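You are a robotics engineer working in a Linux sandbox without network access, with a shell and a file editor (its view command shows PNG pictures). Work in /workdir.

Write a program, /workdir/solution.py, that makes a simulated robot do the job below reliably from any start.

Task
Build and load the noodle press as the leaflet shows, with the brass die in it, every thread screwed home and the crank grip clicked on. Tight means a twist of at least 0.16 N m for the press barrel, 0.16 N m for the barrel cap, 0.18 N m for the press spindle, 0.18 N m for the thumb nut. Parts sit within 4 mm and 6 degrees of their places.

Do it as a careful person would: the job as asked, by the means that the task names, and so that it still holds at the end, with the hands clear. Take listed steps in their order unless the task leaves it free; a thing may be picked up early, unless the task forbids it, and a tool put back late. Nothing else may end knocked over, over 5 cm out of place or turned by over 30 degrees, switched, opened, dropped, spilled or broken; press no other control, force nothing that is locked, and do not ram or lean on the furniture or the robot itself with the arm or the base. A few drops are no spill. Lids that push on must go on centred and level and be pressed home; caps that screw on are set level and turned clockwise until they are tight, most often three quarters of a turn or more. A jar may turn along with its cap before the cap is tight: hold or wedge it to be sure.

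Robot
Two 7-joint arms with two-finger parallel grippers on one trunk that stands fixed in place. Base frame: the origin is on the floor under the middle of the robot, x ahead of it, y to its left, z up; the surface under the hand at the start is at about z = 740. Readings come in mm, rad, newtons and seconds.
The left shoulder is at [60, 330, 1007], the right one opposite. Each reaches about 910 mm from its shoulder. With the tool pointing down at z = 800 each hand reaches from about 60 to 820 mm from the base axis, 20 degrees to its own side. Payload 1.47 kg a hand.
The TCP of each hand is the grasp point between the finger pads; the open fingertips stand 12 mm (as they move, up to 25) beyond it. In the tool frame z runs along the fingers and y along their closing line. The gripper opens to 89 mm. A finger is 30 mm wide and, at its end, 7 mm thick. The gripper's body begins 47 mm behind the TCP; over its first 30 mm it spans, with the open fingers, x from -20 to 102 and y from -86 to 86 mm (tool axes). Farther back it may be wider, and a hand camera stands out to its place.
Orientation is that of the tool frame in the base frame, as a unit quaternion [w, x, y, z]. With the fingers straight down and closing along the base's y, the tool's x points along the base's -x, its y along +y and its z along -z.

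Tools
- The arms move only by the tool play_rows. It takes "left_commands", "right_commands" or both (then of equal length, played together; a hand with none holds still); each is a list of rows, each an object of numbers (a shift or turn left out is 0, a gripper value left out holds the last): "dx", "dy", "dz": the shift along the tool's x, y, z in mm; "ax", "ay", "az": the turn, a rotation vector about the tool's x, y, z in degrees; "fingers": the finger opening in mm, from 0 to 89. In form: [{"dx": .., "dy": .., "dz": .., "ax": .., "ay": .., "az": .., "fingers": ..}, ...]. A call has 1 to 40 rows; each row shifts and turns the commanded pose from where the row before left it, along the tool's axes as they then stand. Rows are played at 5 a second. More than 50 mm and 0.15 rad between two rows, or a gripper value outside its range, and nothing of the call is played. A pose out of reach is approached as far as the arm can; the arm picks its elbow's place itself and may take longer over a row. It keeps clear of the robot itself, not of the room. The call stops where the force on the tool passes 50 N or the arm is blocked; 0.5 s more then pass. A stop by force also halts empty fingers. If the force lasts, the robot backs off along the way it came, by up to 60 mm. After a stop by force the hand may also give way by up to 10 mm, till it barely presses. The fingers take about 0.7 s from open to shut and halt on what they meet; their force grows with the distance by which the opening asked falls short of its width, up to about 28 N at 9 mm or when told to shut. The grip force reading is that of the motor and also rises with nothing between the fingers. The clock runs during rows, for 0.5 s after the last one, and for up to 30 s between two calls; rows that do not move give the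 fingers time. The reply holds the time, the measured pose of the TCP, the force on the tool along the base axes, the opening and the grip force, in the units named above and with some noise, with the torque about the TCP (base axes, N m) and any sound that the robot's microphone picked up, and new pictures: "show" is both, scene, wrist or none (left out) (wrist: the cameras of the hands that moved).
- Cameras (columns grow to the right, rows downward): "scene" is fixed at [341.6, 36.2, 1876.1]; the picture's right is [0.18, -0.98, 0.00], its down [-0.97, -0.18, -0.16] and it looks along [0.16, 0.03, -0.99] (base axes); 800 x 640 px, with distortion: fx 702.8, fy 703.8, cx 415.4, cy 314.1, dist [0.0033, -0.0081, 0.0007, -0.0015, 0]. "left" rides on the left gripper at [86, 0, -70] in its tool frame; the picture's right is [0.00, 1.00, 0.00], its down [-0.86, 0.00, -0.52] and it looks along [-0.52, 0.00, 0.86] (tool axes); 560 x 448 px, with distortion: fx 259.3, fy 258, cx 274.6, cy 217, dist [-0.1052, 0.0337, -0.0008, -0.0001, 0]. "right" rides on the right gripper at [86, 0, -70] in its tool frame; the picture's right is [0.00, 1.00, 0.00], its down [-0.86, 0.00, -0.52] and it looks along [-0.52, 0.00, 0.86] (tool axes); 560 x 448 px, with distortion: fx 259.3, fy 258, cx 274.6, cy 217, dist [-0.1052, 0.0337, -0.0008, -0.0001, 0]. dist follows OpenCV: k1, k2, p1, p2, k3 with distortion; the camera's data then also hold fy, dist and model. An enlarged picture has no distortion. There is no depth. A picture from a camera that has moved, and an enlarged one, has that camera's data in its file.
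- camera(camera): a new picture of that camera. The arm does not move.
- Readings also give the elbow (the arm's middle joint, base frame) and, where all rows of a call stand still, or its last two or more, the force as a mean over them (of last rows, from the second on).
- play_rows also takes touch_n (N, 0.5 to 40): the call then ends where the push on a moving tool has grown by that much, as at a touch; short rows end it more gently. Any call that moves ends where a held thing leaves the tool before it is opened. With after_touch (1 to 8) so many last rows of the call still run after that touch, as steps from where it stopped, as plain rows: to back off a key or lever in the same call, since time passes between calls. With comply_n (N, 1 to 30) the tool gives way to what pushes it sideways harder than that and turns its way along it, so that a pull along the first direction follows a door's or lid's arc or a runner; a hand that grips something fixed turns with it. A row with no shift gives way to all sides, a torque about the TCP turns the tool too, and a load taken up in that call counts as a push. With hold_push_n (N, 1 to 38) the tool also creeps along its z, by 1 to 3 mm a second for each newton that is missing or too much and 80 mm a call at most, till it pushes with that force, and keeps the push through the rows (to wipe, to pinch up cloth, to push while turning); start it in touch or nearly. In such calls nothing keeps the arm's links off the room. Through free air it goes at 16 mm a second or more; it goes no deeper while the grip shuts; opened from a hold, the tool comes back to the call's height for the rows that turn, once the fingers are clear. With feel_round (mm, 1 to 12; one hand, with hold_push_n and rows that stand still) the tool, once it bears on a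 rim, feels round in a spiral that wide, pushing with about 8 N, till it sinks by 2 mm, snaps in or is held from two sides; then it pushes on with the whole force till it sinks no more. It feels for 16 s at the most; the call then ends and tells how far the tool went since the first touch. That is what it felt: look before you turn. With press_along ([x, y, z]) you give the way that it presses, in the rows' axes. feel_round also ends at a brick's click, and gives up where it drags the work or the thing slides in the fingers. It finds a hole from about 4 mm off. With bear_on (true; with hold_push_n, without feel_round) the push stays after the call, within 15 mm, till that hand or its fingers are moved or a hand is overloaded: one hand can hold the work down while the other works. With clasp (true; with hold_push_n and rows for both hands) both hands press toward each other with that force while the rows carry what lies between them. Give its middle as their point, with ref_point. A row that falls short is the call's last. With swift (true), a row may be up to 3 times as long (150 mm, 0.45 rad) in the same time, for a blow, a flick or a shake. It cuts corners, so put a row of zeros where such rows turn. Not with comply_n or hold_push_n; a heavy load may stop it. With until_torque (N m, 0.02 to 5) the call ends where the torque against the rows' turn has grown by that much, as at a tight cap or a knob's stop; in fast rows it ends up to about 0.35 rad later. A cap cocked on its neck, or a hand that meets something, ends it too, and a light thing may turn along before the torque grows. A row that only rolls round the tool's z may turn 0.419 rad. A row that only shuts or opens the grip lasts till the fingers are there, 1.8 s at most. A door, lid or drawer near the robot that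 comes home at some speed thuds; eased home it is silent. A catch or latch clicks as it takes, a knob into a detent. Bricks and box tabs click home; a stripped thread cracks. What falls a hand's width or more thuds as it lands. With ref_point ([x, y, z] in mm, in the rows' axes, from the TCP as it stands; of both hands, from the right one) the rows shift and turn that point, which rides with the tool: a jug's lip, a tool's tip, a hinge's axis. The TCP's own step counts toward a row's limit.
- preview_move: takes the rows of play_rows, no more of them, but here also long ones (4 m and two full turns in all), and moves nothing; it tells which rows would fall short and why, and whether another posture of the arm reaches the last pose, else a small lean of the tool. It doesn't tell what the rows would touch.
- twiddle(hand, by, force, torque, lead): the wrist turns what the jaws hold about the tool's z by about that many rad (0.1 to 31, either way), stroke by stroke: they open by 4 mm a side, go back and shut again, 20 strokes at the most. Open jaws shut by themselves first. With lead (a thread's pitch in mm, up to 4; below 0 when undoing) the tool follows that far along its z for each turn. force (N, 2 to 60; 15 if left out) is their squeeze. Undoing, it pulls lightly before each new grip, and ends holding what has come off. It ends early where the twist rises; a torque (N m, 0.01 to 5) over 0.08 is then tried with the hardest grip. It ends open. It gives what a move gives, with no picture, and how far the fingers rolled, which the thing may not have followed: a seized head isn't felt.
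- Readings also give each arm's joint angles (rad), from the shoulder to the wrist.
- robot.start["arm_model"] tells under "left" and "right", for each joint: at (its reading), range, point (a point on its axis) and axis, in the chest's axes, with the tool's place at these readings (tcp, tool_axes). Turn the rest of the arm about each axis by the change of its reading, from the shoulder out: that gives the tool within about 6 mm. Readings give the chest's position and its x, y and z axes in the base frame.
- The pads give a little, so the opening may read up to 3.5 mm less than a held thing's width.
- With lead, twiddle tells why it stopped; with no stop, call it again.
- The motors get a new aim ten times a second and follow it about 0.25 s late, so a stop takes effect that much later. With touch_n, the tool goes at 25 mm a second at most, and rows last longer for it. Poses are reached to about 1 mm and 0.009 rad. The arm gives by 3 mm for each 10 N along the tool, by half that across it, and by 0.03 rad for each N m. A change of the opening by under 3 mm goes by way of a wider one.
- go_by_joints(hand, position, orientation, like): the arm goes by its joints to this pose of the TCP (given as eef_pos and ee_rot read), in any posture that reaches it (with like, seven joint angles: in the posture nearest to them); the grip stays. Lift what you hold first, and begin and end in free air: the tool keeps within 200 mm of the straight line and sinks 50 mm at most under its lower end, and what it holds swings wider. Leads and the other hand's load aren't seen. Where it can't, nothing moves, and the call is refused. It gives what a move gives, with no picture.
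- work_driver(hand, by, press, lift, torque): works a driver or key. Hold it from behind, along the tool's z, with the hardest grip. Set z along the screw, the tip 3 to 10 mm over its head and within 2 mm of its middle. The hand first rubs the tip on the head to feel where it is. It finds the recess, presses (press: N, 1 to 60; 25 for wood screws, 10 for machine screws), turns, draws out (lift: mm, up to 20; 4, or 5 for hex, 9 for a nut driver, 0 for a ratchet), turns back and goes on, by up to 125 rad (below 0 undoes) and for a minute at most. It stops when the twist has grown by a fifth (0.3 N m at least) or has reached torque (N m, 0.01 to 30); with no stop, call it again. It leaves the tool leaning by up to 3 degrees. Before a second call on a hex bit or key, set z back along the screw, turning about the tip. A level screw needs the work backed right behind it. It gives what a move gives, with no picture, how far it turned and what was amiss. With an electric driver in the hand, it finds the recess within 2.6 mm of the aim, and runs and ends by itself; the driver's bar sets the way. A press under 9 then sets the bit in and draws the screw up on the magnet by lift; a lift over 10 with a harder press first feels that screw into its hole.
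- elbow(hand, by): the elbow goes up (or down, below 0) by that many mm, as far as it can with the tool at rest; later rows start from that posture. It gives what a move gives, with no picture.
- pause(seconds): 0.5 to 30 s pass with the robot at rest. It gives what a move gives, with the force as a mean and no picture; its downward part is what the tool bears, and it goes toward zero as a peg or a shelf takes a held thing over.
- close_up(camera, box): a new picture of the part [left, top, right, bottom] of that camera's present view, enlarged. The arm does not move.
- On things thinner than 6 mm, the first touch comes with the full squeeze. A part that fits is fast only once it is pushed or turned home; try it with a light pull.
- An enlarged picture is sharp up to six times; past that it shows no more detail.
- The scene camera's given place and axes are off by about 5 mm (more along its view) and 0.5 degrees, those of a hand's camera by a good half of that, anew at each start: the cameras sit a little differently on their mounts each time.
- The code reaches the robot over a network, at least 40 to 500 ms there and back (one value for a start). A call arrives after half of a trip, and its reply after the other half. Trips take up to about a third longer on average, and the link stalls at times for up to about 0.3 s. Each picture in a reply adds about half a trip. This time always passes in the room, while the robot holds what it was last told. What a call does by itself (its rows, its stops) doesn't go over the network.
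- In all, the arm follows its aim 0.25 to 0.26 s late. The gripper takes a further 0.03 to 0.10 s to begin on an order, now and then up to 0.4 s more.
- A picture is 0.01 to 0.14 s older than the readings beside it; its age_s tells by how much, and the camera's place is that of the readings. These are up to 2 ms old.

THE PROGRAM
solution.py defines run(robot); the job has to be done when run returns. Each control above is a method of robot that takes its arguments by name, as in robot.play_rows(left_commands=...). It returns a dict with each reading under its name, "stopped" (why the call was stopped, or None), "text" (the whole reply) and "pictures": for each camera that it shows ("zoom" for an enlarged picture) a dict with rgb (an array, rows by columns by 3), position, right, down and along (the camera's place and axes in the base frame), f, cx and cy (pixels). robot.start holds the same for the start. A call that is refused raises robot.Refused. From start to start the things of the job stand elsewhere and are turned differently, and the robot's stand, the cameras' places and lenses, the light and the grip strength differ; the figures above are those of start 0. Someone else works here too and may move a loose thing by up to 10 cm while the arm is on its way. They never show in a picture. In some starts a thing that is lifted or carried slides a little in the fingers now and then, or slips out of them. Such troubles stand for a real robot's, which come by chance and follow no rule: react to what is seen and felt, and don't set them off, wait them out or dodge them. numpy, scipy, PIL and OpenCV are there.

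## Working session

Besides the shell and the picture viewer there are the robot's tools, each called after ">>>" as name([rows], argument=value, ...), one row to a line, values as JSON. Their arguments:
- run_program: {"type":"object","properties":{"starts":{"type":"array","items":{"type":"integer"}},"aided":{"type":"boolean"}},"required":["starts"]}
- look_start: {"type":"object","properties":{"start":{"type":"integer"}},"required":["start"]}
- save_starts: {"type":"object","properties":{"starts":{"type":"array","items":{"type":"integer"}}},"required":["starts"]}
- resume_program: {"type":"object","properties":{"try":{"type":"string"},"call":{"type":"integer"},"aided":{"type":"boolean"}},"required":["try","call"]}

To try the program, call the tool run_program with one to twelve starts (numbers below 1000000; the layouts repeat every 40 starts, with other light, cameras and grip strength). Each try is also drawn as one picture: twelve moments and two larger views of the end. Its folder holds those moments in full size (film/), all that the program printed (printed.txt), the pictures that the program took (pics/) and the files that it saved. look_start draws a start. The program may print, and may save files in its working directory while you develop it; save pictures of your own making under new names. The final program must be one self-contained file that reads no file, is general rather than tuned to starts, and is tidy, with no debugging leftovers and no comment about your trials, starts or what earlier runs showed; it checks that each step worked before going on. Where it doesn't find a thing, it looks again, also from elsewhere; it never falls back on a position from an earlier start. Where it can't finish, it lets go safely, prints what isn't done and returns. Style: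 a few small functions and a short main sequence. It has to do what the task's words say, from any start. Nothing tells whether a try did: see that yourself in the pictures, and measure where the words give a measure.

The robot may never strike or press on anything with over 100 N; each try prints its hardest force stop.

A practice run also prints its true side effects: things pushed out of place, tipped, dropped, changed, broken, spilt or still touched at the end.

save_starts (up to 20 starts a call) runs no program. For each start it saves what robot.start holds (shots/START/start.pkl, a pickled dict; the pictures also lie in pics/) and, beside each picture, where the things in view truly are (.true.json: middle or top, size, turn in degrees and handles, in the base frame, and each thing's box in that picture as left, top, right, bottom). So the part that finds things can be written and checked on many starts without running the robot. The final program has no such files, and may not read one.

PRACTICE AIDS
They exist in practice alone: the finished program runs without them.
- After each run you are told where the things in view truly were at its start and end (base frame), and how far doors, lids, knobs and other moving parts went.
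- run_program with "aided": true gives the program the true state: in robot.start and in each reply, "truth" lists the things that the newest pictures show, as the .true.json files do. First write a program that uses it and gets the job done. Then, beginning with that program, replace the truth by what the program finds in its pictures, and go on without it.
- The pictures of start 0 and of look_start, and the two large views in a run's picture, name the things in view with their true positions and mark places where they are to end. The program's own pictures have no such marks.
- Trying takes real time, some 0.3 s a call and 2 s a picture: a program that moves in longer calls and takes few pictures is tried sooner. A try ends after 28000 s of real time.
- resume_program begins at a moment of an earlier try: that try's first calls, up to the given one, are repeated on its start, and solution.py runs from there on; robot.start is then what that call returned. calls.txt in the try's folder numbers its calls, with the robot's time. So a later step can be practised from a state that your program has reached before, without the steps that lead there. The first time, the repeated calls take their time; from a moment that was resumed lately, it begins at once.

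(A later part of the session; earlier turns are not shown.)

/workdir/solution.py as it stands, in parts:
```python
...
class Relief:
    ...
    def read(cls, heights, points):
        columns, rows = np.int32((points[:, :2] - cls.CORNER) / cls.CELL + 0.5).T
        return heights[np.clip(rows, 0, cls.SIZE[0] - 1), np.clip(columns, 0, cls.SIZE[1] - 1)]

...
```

```bash
cd /workdir; cat src/g_grasp.py; cat dev/shim.py dev/x2.py dev/drops.py dev/x3.py /tmp/x4.py dev/build.sh dev/pr.sh
```

```text
# ---------------------------------------------------------------- choosing grasps

ENTRY = frame((-105, 0, 16))    # from here the bowl is carried in under the bridge


@dataclass
class Hold:
    """A way to hold a part: its pose in the tool's frame, its width between the fingers, and how poor it is."""
    name: str
    pose: np.ndarray
    width: float
    cost: float = 0.0

    def points(self):
        return apply(self.pose, points_of(SHAPES[self.name])[::4])

    def stance(self, pose):
        """The stance that has the part at this pose."""
        return stance_of(pose @ np.linalg.inv(self.pose))


def hold_at(name, width, point, place, angles, poorness=0.0):
    """The hold that has a point of the tool at a place on the upright part."""
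    return Hold(name, np.linalg.inv(tools(holding(point, place, angles))), width, poorness)


def pinches(name, place, width, yaws, poorness=0.0):
    """Holds from above on a round piece of a part, with the fingertips down to `place`."""
    for tilt, yaw in itertools.product((0, 15, -15, 30, 45), yaws):
        back = np.clip(0.3 * tilt, -8, 8)
        rise = (15 - abs(back)) * np.sin(np.radians(abs(tilt)))
        yield hold_at(name, width, (-back, 0, fingertip(width)), place + rise * UP, (yaw, tilt, 0), poorness)


def holds(name, makeshift=False):
    """The ways to hold a part for fitting it; with `makeshift` also those that will do for moving it."""
    step, yaws = STEPS[name], (0, 180) if name == CRANK else (0,)
    if name == BOWL:
        return [hold_at(name, step.width, (0, 0, 1), (-51.5, 0, 46), angles) for angles in ((-90, 0, 13), (90, 0, -13))]
    found = list(pinches(name, step.bite * UP, step.width, yaws))
    if makeshift:
        found += pinches(name, (step.bite + 3.5) * UP, step.width, yaws, poorness=15)
        width, waist = WAISTS.get(name, (step.width, middle(SHAPES[name])))
        if name == CRANK:
            yaws = range(0, 360, 30)
            found += pinches(name, PIN[:3, 3] + 6 * UP, width, yaws, poorness=10)
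        for tilt, yaw, depth in itertools.product((*range(-135, -20, 15), *range(60, 170, 15)), yaws, (7, 2)):
            found.append(hold_at(name, width, (0, 0, fingertip(width) - depth), waist, (yaw, tilt, 0), 20 - depth))
    return found


def alike(name, pose):
    """The poses of a part that can't be told from this one."""
    ends = [pose]
    if name in REVERSIBLE and slant(pose) > 45:
        ends.append(pose @ frame(2 * middle(SHAPES[name]), roll=180))
    return [end @ frame(yaw=turn) for end in ends for turn in ((0,) if name == CRANK else ALL_ROUND)]


def landings(hold, spot):
    """The poses in which a held part can be set down at a spot: upright, or as nearly as the hand can turn it."""
    tilt = np.degrees(np.arctan2(hold.pose[0, 2], -hold.pose[2, 2]))
    for left in {round(tilt - np.clip(tilt, -45, most)) for most in (45, 62)}:
        tipped = twist((0, 0, 0, *(-left * hold.pose[1, :3])))
        yield from (resting(SHAPES[hold.name], frame(yaw=yaw) @ tipped, spot) for yaw in ALL_ROUND)


def best_approach(arm, relief, hold, poses, lift=0.0):
    """The best approach that has a held part at one of these poses.

    It starts at least `lift` above, and with the fingertips well over the part's top."""
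    openings, load, options = (hold.width + 4, hold.width + SLACK), hold.points(), []
    tips = list(itertools.product((-15, 15), (-15, 15), [fingertip(hold.width)]))
    for pose in poses:
        tool = pose @ np.linalg.inv(hold.pose)
        least = max(lift, apply(tool, load)[:, 2].max() + 19 - apply(tool, tips)[:, 2].min())
        option = approach(arm, relief, stance_of(tool), openings, least, load) if tool[2, 2] < -0.4 else None
        if option:
            option.cost += slant(pose)
            options.append(option)
    return min(options, key=cost, default=None)


def seat(bench, arm, name, height):
    """A part's pose over its place, with its foot at a height over the board."""
    if name == GRIP:
        return frame((*(bench.poses[CRANK] @ PIN)[:2, 3], BOARD + height))
    return arm.stand @ frame((0, STEPS[name].aside, height), -90 if name == CRANK else 0)


def place_approach(bench, arm, relief, hold, spot=None):
    """The approach to a part's place on the press, or else to a spot on the table."""
    step = STEPS[hold.name]
    if spot is not None:
        return best_approach(arm, relief, hold, landings(hold, spot))
    if hold.name == BOWL:
        entry = arm.stand @ ENTRY
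        free = relief.clear(apply(entry, np.vstack([ring(radius, 0) for radius in (10, 25, 40)])), GAPS[0])
        return best_approach(arm, relief, hold, [entry]) if free else None
    poses = alike(hold.name, seat(bench, arm, hold.name, step.rest + 2))
    return best_approach(arm, relief, hold, poses, step.rim - step.rest + 15)


def choose(bench, name, spot=None):
    """The best (approach, hold) for taking a part such that it can then be put down; None if there is none."""
    relief, pose, options = bench.relief(name), bench.poses[name], []
    if slant(pose) > 1 and spot is None and name != SPINDLE:
        return None
    for hold, arm in itertools.product(holds(name, spot is not None or slant(pose) > 1), bench.arms):
        pick = best_approach(arm, relief, hold, alike(name, pose))
        place = pick and place_approach(bench, arm, relief, hold, spot)
        if place:
            options.append((hold.cost + pick.cost + place.cost, pick, hold))
    return min(options, key=first)[1:] if options else None


def spare_spots(bench, name):
    """Free spots on the table for a part, the roomiest and handiest first."""
    taken = bench.shape(set(bench.poses) - {name})
    if BOWL not in bench.fitted:
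        taken += moved(block("", (-280, 0), (-70, 70), (0, 1)), bench.poses["stand"])
    room = Relief.CELL * cv2.distanceTransform(np.uint8(Relief.drawn(taken) == TABLE), cv2.DIST_L2, 5)
    spots = np.array(list(itertools.product(range(280, 660, 30), range(-450, 451, 30), [TABLE])))
    spare = Relief.read(room, spots) - length((points_of(SHAPES[name]) - middle(SHAPES[name]))[:, :2]).max()
    order = np.argsort(0.1 * np.hypot(spots[:, 0] - 380, spots[:, 1]) - np.minimum(spare, 70))
    return spots[order][spare[order] > 15][:40:4]


def in_the_way(bench, name):
    """The parts that must be set aside so that this one can be fitted in its turn; it may be itself."""
    order, future = list(STEPS), copy.copy(bench)
    future.poses = dict(bench.poses)
    for done in order[:order.index(name)]:
        if done not in bench.fitted:
            future.poses[done] = seat(future, bench.arms[0], done, STEPS[done].seat)
    poses = future.poses

    def works(without):
        future.poses = {thing: poses[thing] for thing in poses if thing not in without}
        return choose(future, name) is not None

    others = set(order[order.index(name) + 1:]) - {SPINDLE}
    if works(()):
        return []
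    if not works(others):
        return [name]
    for other in sorted(others):
        if works(others - {other}):
            others.remove(other)
    return sorted(others)


# ================================================================ DEV SHIM
import pickle, time, traceback, builtins, random
np.set_printoptions(precision=1, suppress=True, linewidth=200)
TRACE = open('trace.txt', 'w')
def print(*a, **k): builtins.print(*a, file=TRACE, flush=True)
LOG = []; JOINTS = []; TRUTH = {}; NOW = [0.0]; EVENTS = []; ARMS = []; ROBOT = []; T0 = time.time()
class Proxy:
    def __init__(self, robot):
        self._r = robot; self.start = robot.start; self.Refused = robot.Refused; self.n = 0
        self._truth(robot.start)
    def _truth(self, r):
        for t in r.get('truth', []) or []:
            TRUTH[t['name']] = t
    def __getattr__(self, name):
        f = getattr(self._r, name)
        def call(**k):
            r = f(**k); self.n += 1
            self._truth(r); NOW[0] = r.get('time', NOW[0])
            if name not in ('camera', 'close_up'):
                extra = [l for l in r['text'].split('\n') if l and (not l.startswith(('left', 'right', 'time', 'chest', 'truth', 'stops so far')) or 'reach' in l)]
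                for sd in ('left', 'right'):
                    if sd + '_joint angles' in r: JOINTS.append(list(r[sd + '_joint angles']) + [r[sd + '_elbow'][1]])
                if extra:
                    side = 'left' if 'left_commands' in k or k.get('hand') == 'left' else 'right'
                    txt = ' | '.join(e[:150] for e in extra).replace('the force on the tool changed by as much as was asked', 'TOUCH').replace('; the commanded pose is now the measured one', '')
                    print(f'   [{self.n} t{NOW[0]:.0f}]', name[:7], *[f'{a}={b}' for a, b in k.items() if a in ('touch_n', 'feel_round', 'by', 'hold_push_n')], r[side + '_eef_pos'], 'F', r[side + '_ft_force'], r[side + '_opening'], txt)
            return r
        return call
_View_init = View.__init__
def _init(self, picture, *a, **k):
    _View_init(self, picture, *a, **k); self.index = len(LOG)
    LOG.append(dict(view=self, t=NOW[0], truth=dict(TRUTH), arms=[(a.side, a.tool.copy(), a.opening, a.load and (a.load.name, a.load.pose.copy())) for a in ARMS], by=[f.name for f in traceback.extract_stack()[-8:-1]],
                    poses=BENCH and {k: v.copy() for k, v in BENCH[0].poses.items()}))
View.__init__ = _init
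BENCH = []
_Arm_init = Arm.__init__
def _ainit(self, *a):
    _Arm_init(self, *a); ARMS.append(self)
Arm.__init__ = _ainit
def dump(extra=None):
    out = []
    for l in LOG:
        v = l['view']
        out.append({**{k: x for k, x in l.items() if k != 'view'}, 'picture': v.picture, 'mount': np.linalg.inv(v.given) @ v.pose,
                    'screen': v.screen, 'table': v.table})
    pickle.dump(dict(views=out, extra=extra), open('log.pkl', 'wb'))
def tstr(name):
    t = TRUTH.get(name)
    return t and f"T{[int(x) for x in t['centre']]} yaw{t['yaw']:.0f} tilt{t['tilt']} z{[int(x) for x in t['foot_top_z']]}"
def name_of(shape): return next((n for n in SHAPES if SHAPES[n] is shape), CRANK)
_refine = refine
def refine(views, shape, pose, spans, pivot=None):
    q, found = _refine(views, shape, pose, spans, pivot)
    by = [f.name for f in traceback.extract_stack()[:-1]]
    if 'calibrate' not in by and 'locate' not in by:
        name = name_of(shape)
        LOG[-1].update(name=name, shape=shape, pose=pose, spans=spans, pivot=pivot, found=found, q=q)
        pv = frame(pose[:3, 3]) if pivot is None else pivot
        ch = np.array(list(row(pv, found @ np.linalg.inv(pose) @ pv).values()))[np.flatnonzero(spans)]
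        print(f' see#{len(LOG)-1} t{NOW[0]:.0f} {by[-2]} {name} q{q:.2f} mid{apply(found, middle(SHAPES[name]))} yaw{heading(found[:3, 0]):.0f} change{ch}', tstr(name))
    return q, found
_locate = locate
def locate(views, shape, starts):
    t = time.time(); q, found = _locate(views, shape, starts); name = name_of(shape)
    LOG[-1].update(locate=(name, [v.index for v in views], starts[0], q, found))
    print(f' locate#{len(LOG)-1} t{NOW[0]:.0f} {name} q{q:.2f} from{apply(starts[0], middle(shape)).round()} mid{apply(found, middle(shape))} slant{slant(found):.0f} ({time.time()-t:.0f}s)', tstr(name))
    return q, found
def traced(f):
    def g(*a, **k):
        arm = next((x for x in a if isinstance(x, Arm)), None)
        print(f'{f.__name__} t{NOW[0]:.0f} r{time.time() - T0:.0f} #{ROBOT[0].n}', *[x for x in a if isinstance(x, str)], *((arm.side, arm.stance.round()) if arm else ()))
        r = f(*a, **k)
        if f.__name__ == 'insert': print('  inserted', r, apply(arm.tool, arm.load.pose[:3, 3]), 'aim', a[1][:3, 3])
        if f.__name__ == 'take': print('  took', r.side, r.stance.round(), r.opening)
        return r
    return g
for _n in ('take', 'insert', 'screw', 'push_bowl', 'recover', 'click', 'set_down', 'look_for'):
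    if _n in globals(): globals()[_n] = traced(globals()[_n])
_Trouble_init = Trouble.__init__
def _tinit(self, text):
    _Trouble_init(self, text); EVENTS.append(f't{NOW[0]:.0f} {text}'); print('!!', text)
Trouble.__init__ = _tinit
_calibrate = Bench.calibrate
def _cal(self, arm):
    _calibrate(self, arm); t = TRUTH.get('dough saucer')
    print('calibrated', arm.side, arm.stand[:3, 3], 'saucer says', t and np.add(t['centre'][:2], (25, 230)), 'offset', self.offset)
Bench.calibrate = _cal
ENDZ = {"slotted die": 762, "coarse die": 762, "catch bowl": 783, "fine die": 852, "press barrel": 898, "rice dough": 888, "press piston": 932, "barrel cap": 952.5, "press spindle": 1001, "press crank": 1047, "thumb nut": 1048, "crank grip": 1061}
def verdict(bench):
    bad = []
    for n, z in ENDZ.items():
        t = TRUTH.get(n)
        if not t: continue
        want = apply(bench.poses['stand'], (0, STEPS[n].aside + {CRANK: -34, GRIP: -70}.get(n, 0), 0)); want[2] = z
        e = np.array(t['centre']) - want
        if length(e) > 3.5 or 4 < t['tilt'] < 176: bad.append(f"{n.split()[-1]}{e.round().astype(int)}t{t['tilt']}")
    return ('BAD ' + ' '.join(bad[:3]) + f' ({len(bad)})' if bad else 'GOOD') + f" crank yaw {TRUTH.get(CRANK, {}).get('yaw')}"
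def drive(robot, main):
    robot = Proxy(robot); ROBOT.append(robot); bench = Bench(robot); BENCH.append(bench); end = 'ran'
    try: main(bench)
    except Exception as e:
        print(traceback.format_exc()); end = repr(e)[:80]
    robot.camera(camera='scene')
    print('JOINTS', np.min(JOINTS, 0), np.max(JOINTS, 0))
    line = f"{end} t{NOW[0]:.0f} r{time.time() - T0:.0f} events {len(EVENTS)} " + (verdict(bench) if 'stand' in bench.poses else '')
    print('END', line); builtins.print(line)
    dump(bench.poses)
def run(robot): drive(robot, job)
# deliberate drops, for testing the recovery only
DROP = dict(left=None, done=set(), chance=1.0)
_take = take
def take(bench, name, spot=None):
    DROP['left'] = None
    arm = _take(bench, name, spot)
    if name not in DROP['done'] and spot is None:
        DROP['done'].add(name)
        if random.random() < DROP['chance']: DROP['left'] = random.randint(1, 16)
    return arm
_play = Arm.play
def _dplay(self, rows, **o):
    if self.load and DROP['left'] is not None and not o:
        if DROP['left'] <= len(rows):
            k = DROP['left'] - 1; DROP['left'] = None; hold = self.load
            rows = [dict(r) for r in rows[:k + 2]]; rows[k]['fingers'] = min(89, hold.width + 14); self.load = None
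            _play(self, rows); self.note(self.robot.play_rows(**{self.side + '_commands': [{}]}), anew=True)
            print('DROP', hold.name, 'hand at', self.stance.round())
            raise Trouble(f"the {hold.name} slipped out of the fingers (test)")
        DROP['left'] -= len(rows)
    return _play(self, rows, **o)
Arm.play = _dplay
def run(robot):
    random.seed(str(robot.start['left_eef_pos'])); drive(robot, job)
# experiment: what happens to the spindle while the nut is screwed on
def yaws(tag):
    ROBOT[0].camera(camera='scene')
    print(tag, [(n[-5:], TRUTH[n]['yaw'], TRUTH[n]['tilt'], TRUTH[n]['centre'][2]) for n in (SPINDLE, CRANK, 'thumb nut') if n in TRUTH])
def curve(arm, sign, count, stepdeg=1.0, limit=0.3):
    out = []
    for i in range(count):
        r = ROBOT[0].play_rows(**{arm.side + '_commands': [{'az': sign * stepdeg}, {}, {}]}); arm.note(r, anew=True)
        out.append(r[arm.side + '_ft_torque'][2])
        if abs(out[-1]) > limit: break
    print('curve', sign, [round(x, 2) for x in out])
def main(bench):
    for arm in bench.arms:
        arm.unfold(); arm.move(arm.parking)
    bench.survey([name for name in SHAPES if name not in IN_RACK])
    for arm in bench.arms: bench.calibrate(arm)
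    for n in ('slotted die', 'coarse die', BOWL, 'rice dough', 'press piston'): pass
    for name in ('fine die', BARREL, 'barrel cap', SPINDLE):
        for other in in_the_way(bench, name): set_aside(bench, other)
        fit(bench, name)
    yaws('spindle tight')
    fit(bench, CRANK); yaws('crank on')
    put(bench, take(bench, 'thumb nut')); yaws('nut on')
    arm = grasp_fitted(bench, 'thumb nut')
    for i in range(20):
        r = bench.robot.twiddle(hand=arm.side, by=5, force=20, torque=0.27, lead=1.25); arm.note(r, anew=True)
        ROBOT[0].camera(camera=arm.side); yaws(f'tw{i}')
        if r['stopped']: break
    arm.fingers(0); curve(arm, 1, 25); yaws('nut turned on'); arm.fingers(41); yaws('open')
    withdraw(bench, arm, 'thumb nut')
    # the spindle's collar, from the side
    hold = hold_at(SPINDLE, 26, (0, 0, fingertip(26) - 7), (0, 0, 69), (0, 0, 0))
    is_home(bench, 'thumb nut')
def run(robot): drive(robot, main)
#!/bin/bash
# build.sh [extra files]: concatenates src/*.py into dev/core.py and solution.py (+ extras)
cd /workdir; cat src/[a-z]_*.py > dev/core.py; cat dev/core.py "$@" > solution.py
#!/bin/bash
cut -c1-${2:-200} /workdir/runs/$1/trace.txt
```

```bash
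cd /workdir; cat src/h_work.py
```

```text
# ---------------------------------------------------------------- handling parts

def measure(bench, arm, shape, pose, spans, pivot=None):
    """Fits a shape to a close-up of where it is thought to be; None if it isn't seen there."""
    points = apply(pose, points_of(shape))
    above = [piece for piece in bench.shape(["stand"]) if piece[1][:, 2].min() > points[:, 2].max() + 20]
    quality, found = refine([arm.view(points, above)], shape, pose, spans, pivot)
    return found if quality > 0.28 else None


def reach_down(arm, stance, hold):
    """Lowers the open fingers round a part, in the plane of their pads."""
    closing = tools(stance)[:3, 1]
    way = UP - closing[2] * closing
    way = np.append(way / way[2], (0, 0, 0))
    arm.settle(stance + min(arm.stance[2] - stance[2], 80) * way, tolerance=0.8)
    if arm.move(stance + 2 * way, step=4, touch_n=5):
        raise Trouble(f"the fingers met something beside the {hold.name}")
    arm.settle(stance, (0, 0, fingertip(hold.width)))


def grasp(arm, hold):
    arm.fingers(0)
    if abs(arm.opening - hold.width) > 4:
        arm.fingers(hold.width + SLACK)
        raise Trouble(f"the fingers missed the {hold.name}")


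def take(bench, name, spot=None):
    """Picks a part up in a way that suits its place, or that spot on the table; returns the arm."""
    bench.busy, bench.turned = name, 0.0
    for first_look in (True, False):
        choice = choose(bench, name, spot)
        if choice is None:
            raise Trouble(f"the {name} is out of the hands' reach")
        pick, hold = choice
        arm = pick.arm
        arm.fingers(hold.width + SLACK)
        bench.travel(arm, pick.hover)
        if first_look:
            arm.play([{}])
            bench.update(arm.view())
    arm.settle(pick.hover, tolerance=1)
    known = bench.poses[name]
    pose = measure(bench, arm, SHAPES[name], known, (10, 10, 0, 0, 0, 8 * (name == CRANK or slant(known) > 30)))
    if pose is None:
        raise Trouble(f"the {name} is not where it was")
    stance = arm.unwound(stance_of(pose @ np.linalg.inv(known) @ tools(pick.stance)))
    reach_down(arm, stance, hold)
    grasp(arm, hold)
    miss = list(row(arm.tool, tools(stance)).values()) * np.array([1, 0, 1, 0, 1, 0])
    arm.load = Hold(name, twist(miss) @ hold.pose, hold.width)
    del bench.poses[name]
    bench.racked.discard(name)
    arm.move(raised(stance, 10), step=4)
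    arm.move(raised(stance, pick.hover[2] - stance[2]), step=20)
    return arm


def check_load(bench, arm):
    """Looks whether the part has slid or swung in the fingers, and if so takes that into account."""
    hold, swing = arm.load, 14 * (arm.load.name in (SPINDLE, CRANK))
    known, pivot = arm.tool @ hold.pose, frame(apply(arm.tool, (0, 0, 15)), arm.stance[3])
    pose = measure(bench, arm, SHAPES[hold.name], known, (0, 0, 9, 0, swing, 0), pivot)
    if pose is not None:
        change = row(pivot, pose @ np.linalg.inv(known) @ pivot)
        if abs(change["dz"]) > 2.5 or abs(change["ay"]) > 4:
            hold.pose = np.linalg.inv(arm.tool) @ pose


def lower(arm, depth):
    """Lowers the load slowly, by this much or until it bears on something."""
    return arm.move(raised(arm.stance, -depth), step=1, touch_n=4)


def insert(arm, pose, rim):
    """Lowers the load to a pose in a place whose mouth is `rim` above that; tells whether it got there."""
    foot = arm.load.pose[:3, 3]
    arm.settle(raised(arm.unwound(arm.load.stance(pose)), rim + 3), foot)
    lower(arm, rim + 4.5)
    if apply(arm.tool, foot)[2] - pose[2, 3] > 2.5:
        arm.play([{}] * 3, hold_push_n=8, feel_round=4, press_along=(-arm.tool[2, :3]).tolist())
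        lower(arm, max(apply(arm.tool, foot)[2] - pose[2, 3] + 1.5, 0))
    return apply(arm.tool, foot)[2] - pose[2, 3] < 2.5


def let_go(bench, arm):
    hold, arm.load = arm.load, None
    bench.poses[hold.name] = tidied(hold.name, arm.tool @ hold.pose)
    arm.fingers(hold.width + SLACK - 2)


def withdraw(bench, arm, name):
    """Lifts the open fingers clear of a part."""
    arm.move(raised(arm.stance, 10), step=5)
    arm.rise(points_of(bench.shape([name]))[:, 2].max() + 20 + fingertip(arm.opening))


def carry(bench, arm, spot=None):
    """Carries the load over its place, or over a spot on the table; returns the approach."""
    place = place_approach(bench, arm, bench.relief(), arm.load, spot)
    if place is None:
        raise Trouble(f"the {arm.load.name} can't be put down as it is held")
    bench.travel(arm, place.hover)
    arm.settle(place.hover, tolerance=1)
    return place


def set_down(bench, arm, spot):
    """Sets the load down on the table; one that doesn't stand at once is looked at again."""
    name, place = arm.load.name, carry(bench, arm, spot)
    arm.move(raised(place.stance, 12), step=10)
    lower(arm, 18)
    let_go(bench, arm)
    withdraw(bench, arm, name)
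    bench.poses[name] = resting(SHAPES[name], bench.poses[name], spot)
    if slant(bench.poses[name]) > 1 or abs(place.stance[4]) > 40:
        look_for(bench, name)


def set_aside(bench, name):
    spot = next((spot for spot in spare_spots(bench, name) if choose(bench, name, spot)), None)
    if spot is None:
        bench.busy = name
        raise Trouble(f"the {name} can't be set aside")
    set_down(bench, take(bench, name, spot), spot)


def make_room(bench, name):
    """Sets aside what hinders the fitting of a part; a part that has fallen over is stood up."""
    for _ in range(3):
        hindrances = [] if name in bench.fitted else in_the_way(bench, name)
        if not hindrances:
            return
        for other in hindrances:
            set_aside(bench, other)


def put(bench, arm):
    """Brings the load into its place and lets it go there."""
    name, step = arm.load.name, STEPS[arm.load.name]
    place = carry(bench, arm)
    pose = tools(raised(place.stance, -2)) @ arm.load.pose
    if name == GRIP:
        find_crank(bench, arm, 8, SHAPES[CRANK][-5:])
        pose[:2, 3] = seat(bench, arm, name, 0)[:2, 3]
    for _ in range(3):
        check_load(bench, arm)
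        if slide_in(arm, pose) if name == BOWL else insert(arm, pose, step.rim - step.rest):
            break
        arm.settle(place.hover, tolerance=1)
    else:
        raise Trouble(f"the {name} does not go in")
    let_go(bench, arm)
    bench.fitted.append(name)
    if name == BOWL:
        arm.move(arm.unwound(stance_of(arm.tool @ frame((0, 0, -45)))), step=5)
    elif abs(place.stance[4]) > 3 or not (step.lead or name == GRIP):
        withdraw(bench, arm, name)


def slide_in(arm, entry):
    """Sets the bowl down under the bridge, as far in as the hand goes; tells whether it got there."""
    foot = arm.load.pose[:3, 3]
    outside = arm.unwound(arm.load.stance(frame(2 * UP) @ entry))
    inside = outside + (*80 * arm.stand[:3, 0], 0, 0, 0)
    arm.settle(outside, foot)
    if arm.move(inside, step=4, touch_n=4):
        arm.move(outside, step=10)
        return False
    arm.settle(raised(inside, -8), foot)
    lower(arm, 14)
    return True


# ---------------------------------------------------------------- making parts fast

def push_bowl(bench):
    """Pushes the bowl with the shut fingers until it meets the stop pins."""
    tip, relief = (0, 0, fingertip(0)), bench.relief()
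    ways = [approach(arm, relief, holding(tip, apply(arm.stand, (-105, 0, 26)), (90 * side, 0, -30 * side)), [0], 60)
            for arm in bench.arms for side in (-1, 1)]
    if not any(ways):
        raise Trouble("there is no room to push the bowl")
    way = min(filter(None, ways), key=lambda way: way.cost + 0.05 * length(way.hover - way.arm.stance))
    arm = way.arm
    arm.fingers(0)
    bench.travel(arm, way.hover)
    arm.settle(way.stance)
    met = arm.move(way.stance + (*55 * arm.stand[:3, 0], 0, 0, 0), step=1.2, touch_n=2.5)
    reached = apply(np.linalg.inv(arm.stand) @ arm.tool, tip)[0]
    arm.move(way.stance, way.hover, step=15)
    if not met or reached < -62:
        raise Trouble("the bowl did not come up against the pins")


def grasp_fitted(bench, name):
    """Shuts an upright hand on a part that sits on the press; returns the arm."""
    hold, pose = holds(name)[0], bench.poses[name]
    arm = next((arm for arm in bench.arms if length((arm.tool @ hold.pose - pose)[:3, 3]) < 8), None)
    if arm is None:
        relief, height = bench.relief(name), pose[2, 3] - BOARD
        options = [best_approach(arm, relief, hold, alike(name, seat(bench, arm, name, height))) for arm in bench.arms]
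        if not any(options):
            raise Trouble(f"the {name} is out of the hands' reach")
        way = min(filter(None, options), key=cost)
        arm = way.arm
        arm.fingers(hold.width + SLACK)
        bench.travel(arm, way.hover)
        reach_down(arm, way.stance, hold)
    grasp(arm, hold)
    return arm


def turn(bench, arm, step, angle):
    """Turns the part in the fingers by up to this many rad; tells whether it is tight."""
    while abs(angle) > 0.5:
        reply = bench.robot.twiddle(hand=arm.side, by=float(np.clip(angle, -30, 30)), force=20, torque=step.torque,
                                    lead=float(np.copysign(step.lead, angle)))
        arm.note(reply, anew=True)
        rolled = np.copysign(float(re.search(r"fingers rolled: (\S+)", reply["text"])[1]), angle)
        bench.turned, angle = bench.turned + rolled, angle - rolled
        if reply["stopped"] or abs(rolled) < 0.5:
            return "torque asked" in (reply["stopped"] or "")
    return False


def screw(bench, name):
    """Turns a part until it is tight; one that binds early is undone again."""
    step, arm = STEPS[name], grasp_fitted(bench, name)
    needed = 2 * np.pi * (step.rest - step.seat) / step.lead
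    tight = turn(bench, arm, step, 1.5 * needed + 6)
    if tight and bench.turned < 0.5 * needed:
        turn(bench, arm, step, -bench.turned - 1)
        arm.fingers(step.width + SLACK)
        tight = False
    withdraw(bench, arm, name)
    if not tight:
        raise Trouble(f"the {name} did not get tight")


def click(bench):
    """Presses the grip home and tries it with a light pull."""
    arm = grasp_fitted(bench, GRIP)
    arm.play([{}] * 8, hold_push_n=12)
    home = arm.stance
    fast = arm.move(raised(home, 8), step=1, touch_n=7)
    arm.move(home, step=2)
    arm.fingers(STEPS[GRIP].width + SLACK)
    withdraw(bench, arm, GRIP)
    if not fast:
        raise Trouble("the grip did not click on")


def find_crank(bench, arm, span, shape=SHAPES[CRANK]):
    """Measures which way the fitted crank points."""
    found = measure(bench, arm, shape, bench.poses[CRANK], (1, 1, 0, 0, 0, span))
    if found is not None:
        bench.poses[CRANK] = found


def is_home(bench, name):
    """Looks straight down on a part's place and tells whether the part sits there."""
    shape = SHAPES[name]
    arm = min(bench.arms, key=lambda arm: length(arm.tool[:3, 3] - arm.stand[:3, 3]))
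    pose = seat(bench, arm, name, STEPS[name].seat)
    bench.face(arm, apply(pose, 2 * middle(shape)[2] * UP), (86, 0, 100), 0)
    found = measure(bench, arm, shape, pose, (5, 5, 0, 0, 0, 6 * (name == CRANK)))
    bench.poses[name] = pose
    if name == "thumb nut":
        find_crank(bench, arm, 30)
    return found is not None and length((found - pose)[:2, 3]) < 3.5


def fit(bench, name):
    """Brings a part into its place, makes it fast and checks it."""
    make_room(bench, name)
    if name not in bench.fitted:
        put(bench, take(bench, name))
    bench.busy = name
    if name == BOWL:
        push_bowl(bench)
    elif name == GRIP:
        click(bench)
    elif STEPS[name].lead:
        screw(bench, name)
    if not is_home(bench, name):
        raise Trouble(f"the {name} does not sit right")


# ---------------------------------------------------------------- when things go wrong

def look_for(bench, name):
    """Finds a part anew; if it is due and lies in its place, it counts as put there."""
    step, arm = STEPS[name], bench.arms[0]
    bench.fitted = [other for other in bench.fitted if other != name]
    bench.racked.discard(name)
    due = list(STEPS).index(name) == len(bench.fitted)
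    if due and name in SUNK and is_home(bench, name):
        return bench.fitted.append(name)
    bench.poses.pop(name, None)
    home = [seat(bench, arm, name, step.seat)] if due else []
    bench.poses[name] = pose = bench.find(name, home)
    if due and name != CRANK and slant(pose) < 5:
        x, y, z = (pose - home[0])[:3, 3]
        near = -40 < x < 5 and abs(y) < 8 if name == BOWL else np.hypot(x, y) < 2.5
        if near and -2.5 < z < step.rest - step.seat + 2.5:
            bench.fitted.append(name)


def free_hands(bench):
    """Sets down what the hands hold."""
    for arm in bench.arms:
        if arm.load:
            relief, spots = bench.relief(), spare_spots(bench, arm.load.name)
            spot = next((spot for spot in spots if place_approach(bench, arm, relief, arm.load, spot)), None)
            if spot is None:
                raise Trouble(f"there is no room for the {arm.load.name}")
            set_down(bench, arm, spot)


def recover(bench):
    """Frees the hands and finds out where things are now."""
    free_hands(bench)
    if bench.busy not in bench.fitted:
        bench.poses.pop(bench.busy, None)
        bench.racked.discard(bench.busy)
    bench.survey(bench.standing())
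    if bench.busy:
        look_for(bench, bench.busy)


def persist(bench, action, name, tries=6):
    """Does something with a part; after a mishap it looks again and has another go."""
    for left in reversed(range(tries)):
        try:
            if left < tries - 1:
                recover(bench)
            action(bench, name)
            bench.busy = None
            return
        except Trouble as trouble:
            if not left:
                raise
            print(f"Trying again, because {trouble}.")


def look_ahead(bench, name):
    """Makes room for all parts after this one: what stands behind the press is hard to reach once it is tall."""
    order = list(STEPS)
    for later in order[order.index(name) + 1:]:
        make_room(bench, later)


def job(bench):
    for arm in bench.arms:
        arm.unfold()
        arm.move(arm.parking)
    bench.survey([name for name in SHAPES if name not in IN_RACK])
    for arm in bench.arms:
        bench.calibrate(arm)
    for name in STEPS:
        if name == BARREL:
            persist(bench, look_ahead, name)
        persist(bench, fit, name)
    for arm in bench.arms:
        bench.park(arm)
```

```bash
cd /workdir; bash dev/build.sh dev/shim.py dev/x2.py; python -c "import ast;ast.parse(open('solution.py').read())"; ls runs | tail -5
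```

```text
023_start13
023_start3
023_start46
023_start6
024_start2
```

View /workdir/start0/pics/000_scene.png

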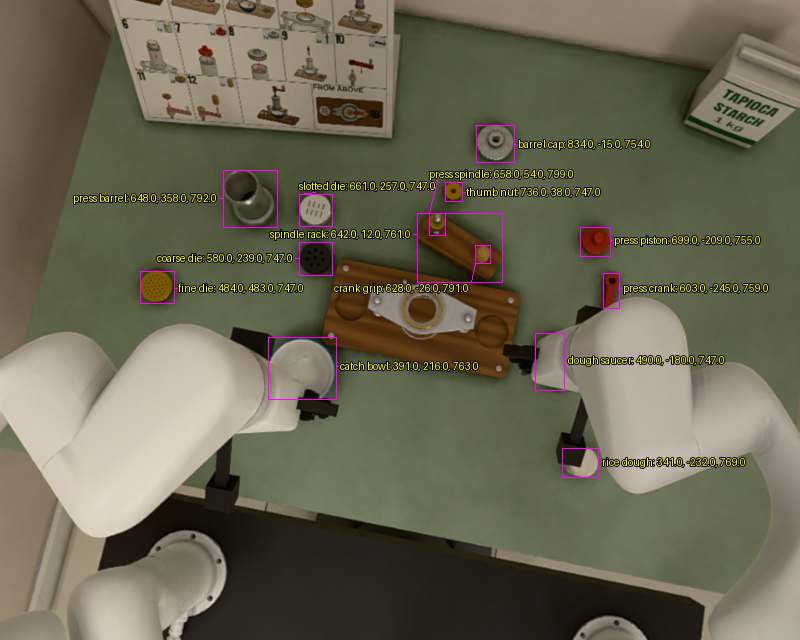

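>>> run_program(starts=[2,10], aided=true)

```text
start 2: the simulator could not run this start; take another

start 10: the simulator could not run this start; take another
```

```bash
cd /workdir; ls -lt runs | head -5; df -h . /tmp | head; free -m; ps aux --sort=-%mem | head -5
```

```text
total 164
drwxr-xr-x 4 agent agent 4096 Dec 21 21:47 024_start2
drwxr-xr-x 4 agent agent 4096 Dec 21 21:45 023_start11
drwxr-xr-x 4 agent agent 4096 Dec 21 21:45 023_start3
drwxr-xr-x 4 agent agent 4096 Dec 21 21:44 023_start46
Filesystem      Size  Used Avail Use% Mounted on
/dev/vda        252G  2.7G   79G   4% /
/dev/vda        252G  2.7G   79G   4% /
               total        used        free      shared  buff/cache   available
Mem:            3987         263        3826          13          42        3723
Swap:              0           0           0
USER       PID %CPU %MEM    VSZ   RSS TTY      STAT START   TIME COMMAND
root         1  0.4  0.3  67704 13440 ?        S<Ll 18:01   1:10 /process_api --firecracker-init --addr 0.0.0.0:2024 --max-ws-buffer-size 32768 --block-local-connections --log-vsock-port 5002 --control-vsock-port 5001 --listen-vsock-port 2024 --tcp-readiness-only --auth-required
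agent      447  0.0  0.1   6048  5068 ?        Ss   18:01   0:00 bash /dev/fd/3
agent     4896  0.0  0.1   7112  4196 ?        R    22:40   0:00 ps aux --sort=-%mem
```

>>> run_program(starts=[42], aided=true)

```text
start 42: the program crashed; ended at 2795 s after 987 calls; force stops 0; side effects: none; picture: runs/026_start42/film.png
truly, at the start (base frame, mm): catch bowl middle [413.0, 20.0, 763.0], turned 165.0 degrees; fine die middle [803.0, 312.0, 747.0], turned -118.0 degrees; slotted die middle [681.0, 452.0, 747.0], turned 48.0 degrees; coarse die middle [448.0, 208.0, 747.0], turned -26.0 degrees; rice dough middle [705.0, -296.0, 769.0], turned 23.0 degrees; press piston middle [478.0, -233.0, 755.0], turned 68.0 degrees; press crank middle [579.0, -249.0, 759.0], turned 67.0 degrees; press barrel middle [669.0, 273.0, 792.0], turned -137.0 degrees; barrel cap middle [673.0, 137.0, 754.0], turned 75.0 degrees; press spindle middle [702.0, -40.0, 799.0], turned -89.0 degrees; thumb nut middle [841.0, 75.0, 747.0], turned 118.0 degrees; crank grip middle [703.0, -125.0, 791.0], turned -89.0 degrees; dough saucer middle [540.0, -130.0, 747.0], turned -90.0 degrees; spindle rack middle [703.0, -85.0, 761.0], turned -89.0 degrees
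truly, at the end (base frame, mm): catch bowl middle [566.0, 98.0, 783.0], turned -147.0 degrees; slotted die middle [565.0, 215.0, 762.0], turned 123.0 degrees; coarse die middle [565.0, -15.0, 762.0], turned 34.0 degrees; rice dough middle [566.0, 101.0, 888.0], turned 69.0 degrees; press piston middle [478.0, -233.0, 755.0], turned 68.0 degrees; press crank middle [579.0, -249.0, 759.0], turned 67.0 degrees; press barrel middle [565.0, 100.0, 898.0], turned 17.0 degrees; barrel cap middle [673.0, 137.0, 754.0], turned 75.0 degrees; press spindle middle [702.0, -40.0, 799.0], turned -89.0 degrees; thumb nut middle [369.0, 0.0, 747.0], turned 103.0 degrees; crank grip middle [703.0, -125.0, 791.0], turned -89.0 degrees
Trouble('the right arm was stopped: out of reach') t2795 r5077 events 6 BAD piston[ -86 -333 -177]t0 cap[ 109   37 -198]t0 spindle[ 138 -140 -202]t0 (6) crank yaw 67.0
Traceback (most recent call last):
  File "solution.py", line 1605, in run
    def run(robot): drive(robot, job)
                    ~~~~~^^^^^^^^^^^^
  File "solution.py", line 1604, in drive
    dump(bench.poses)
    ~~~~^^^^^^^^^^^^^
  File "solution.py", line 1543, in dump
    pickle.dump(dict(views=out, extra=extra), open('log.pkl', 'wb'))
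    ~~~~~~~~~~~^^^^^^^^^^^^^^^^^^^^^^^^^^^^^^^^^^^^^^^^^^^^^^^^^^^^^
_pickle.PicklingError: Can't pickle <class '<run_path>.Bench'>: import of module '<run_path>' failed
```

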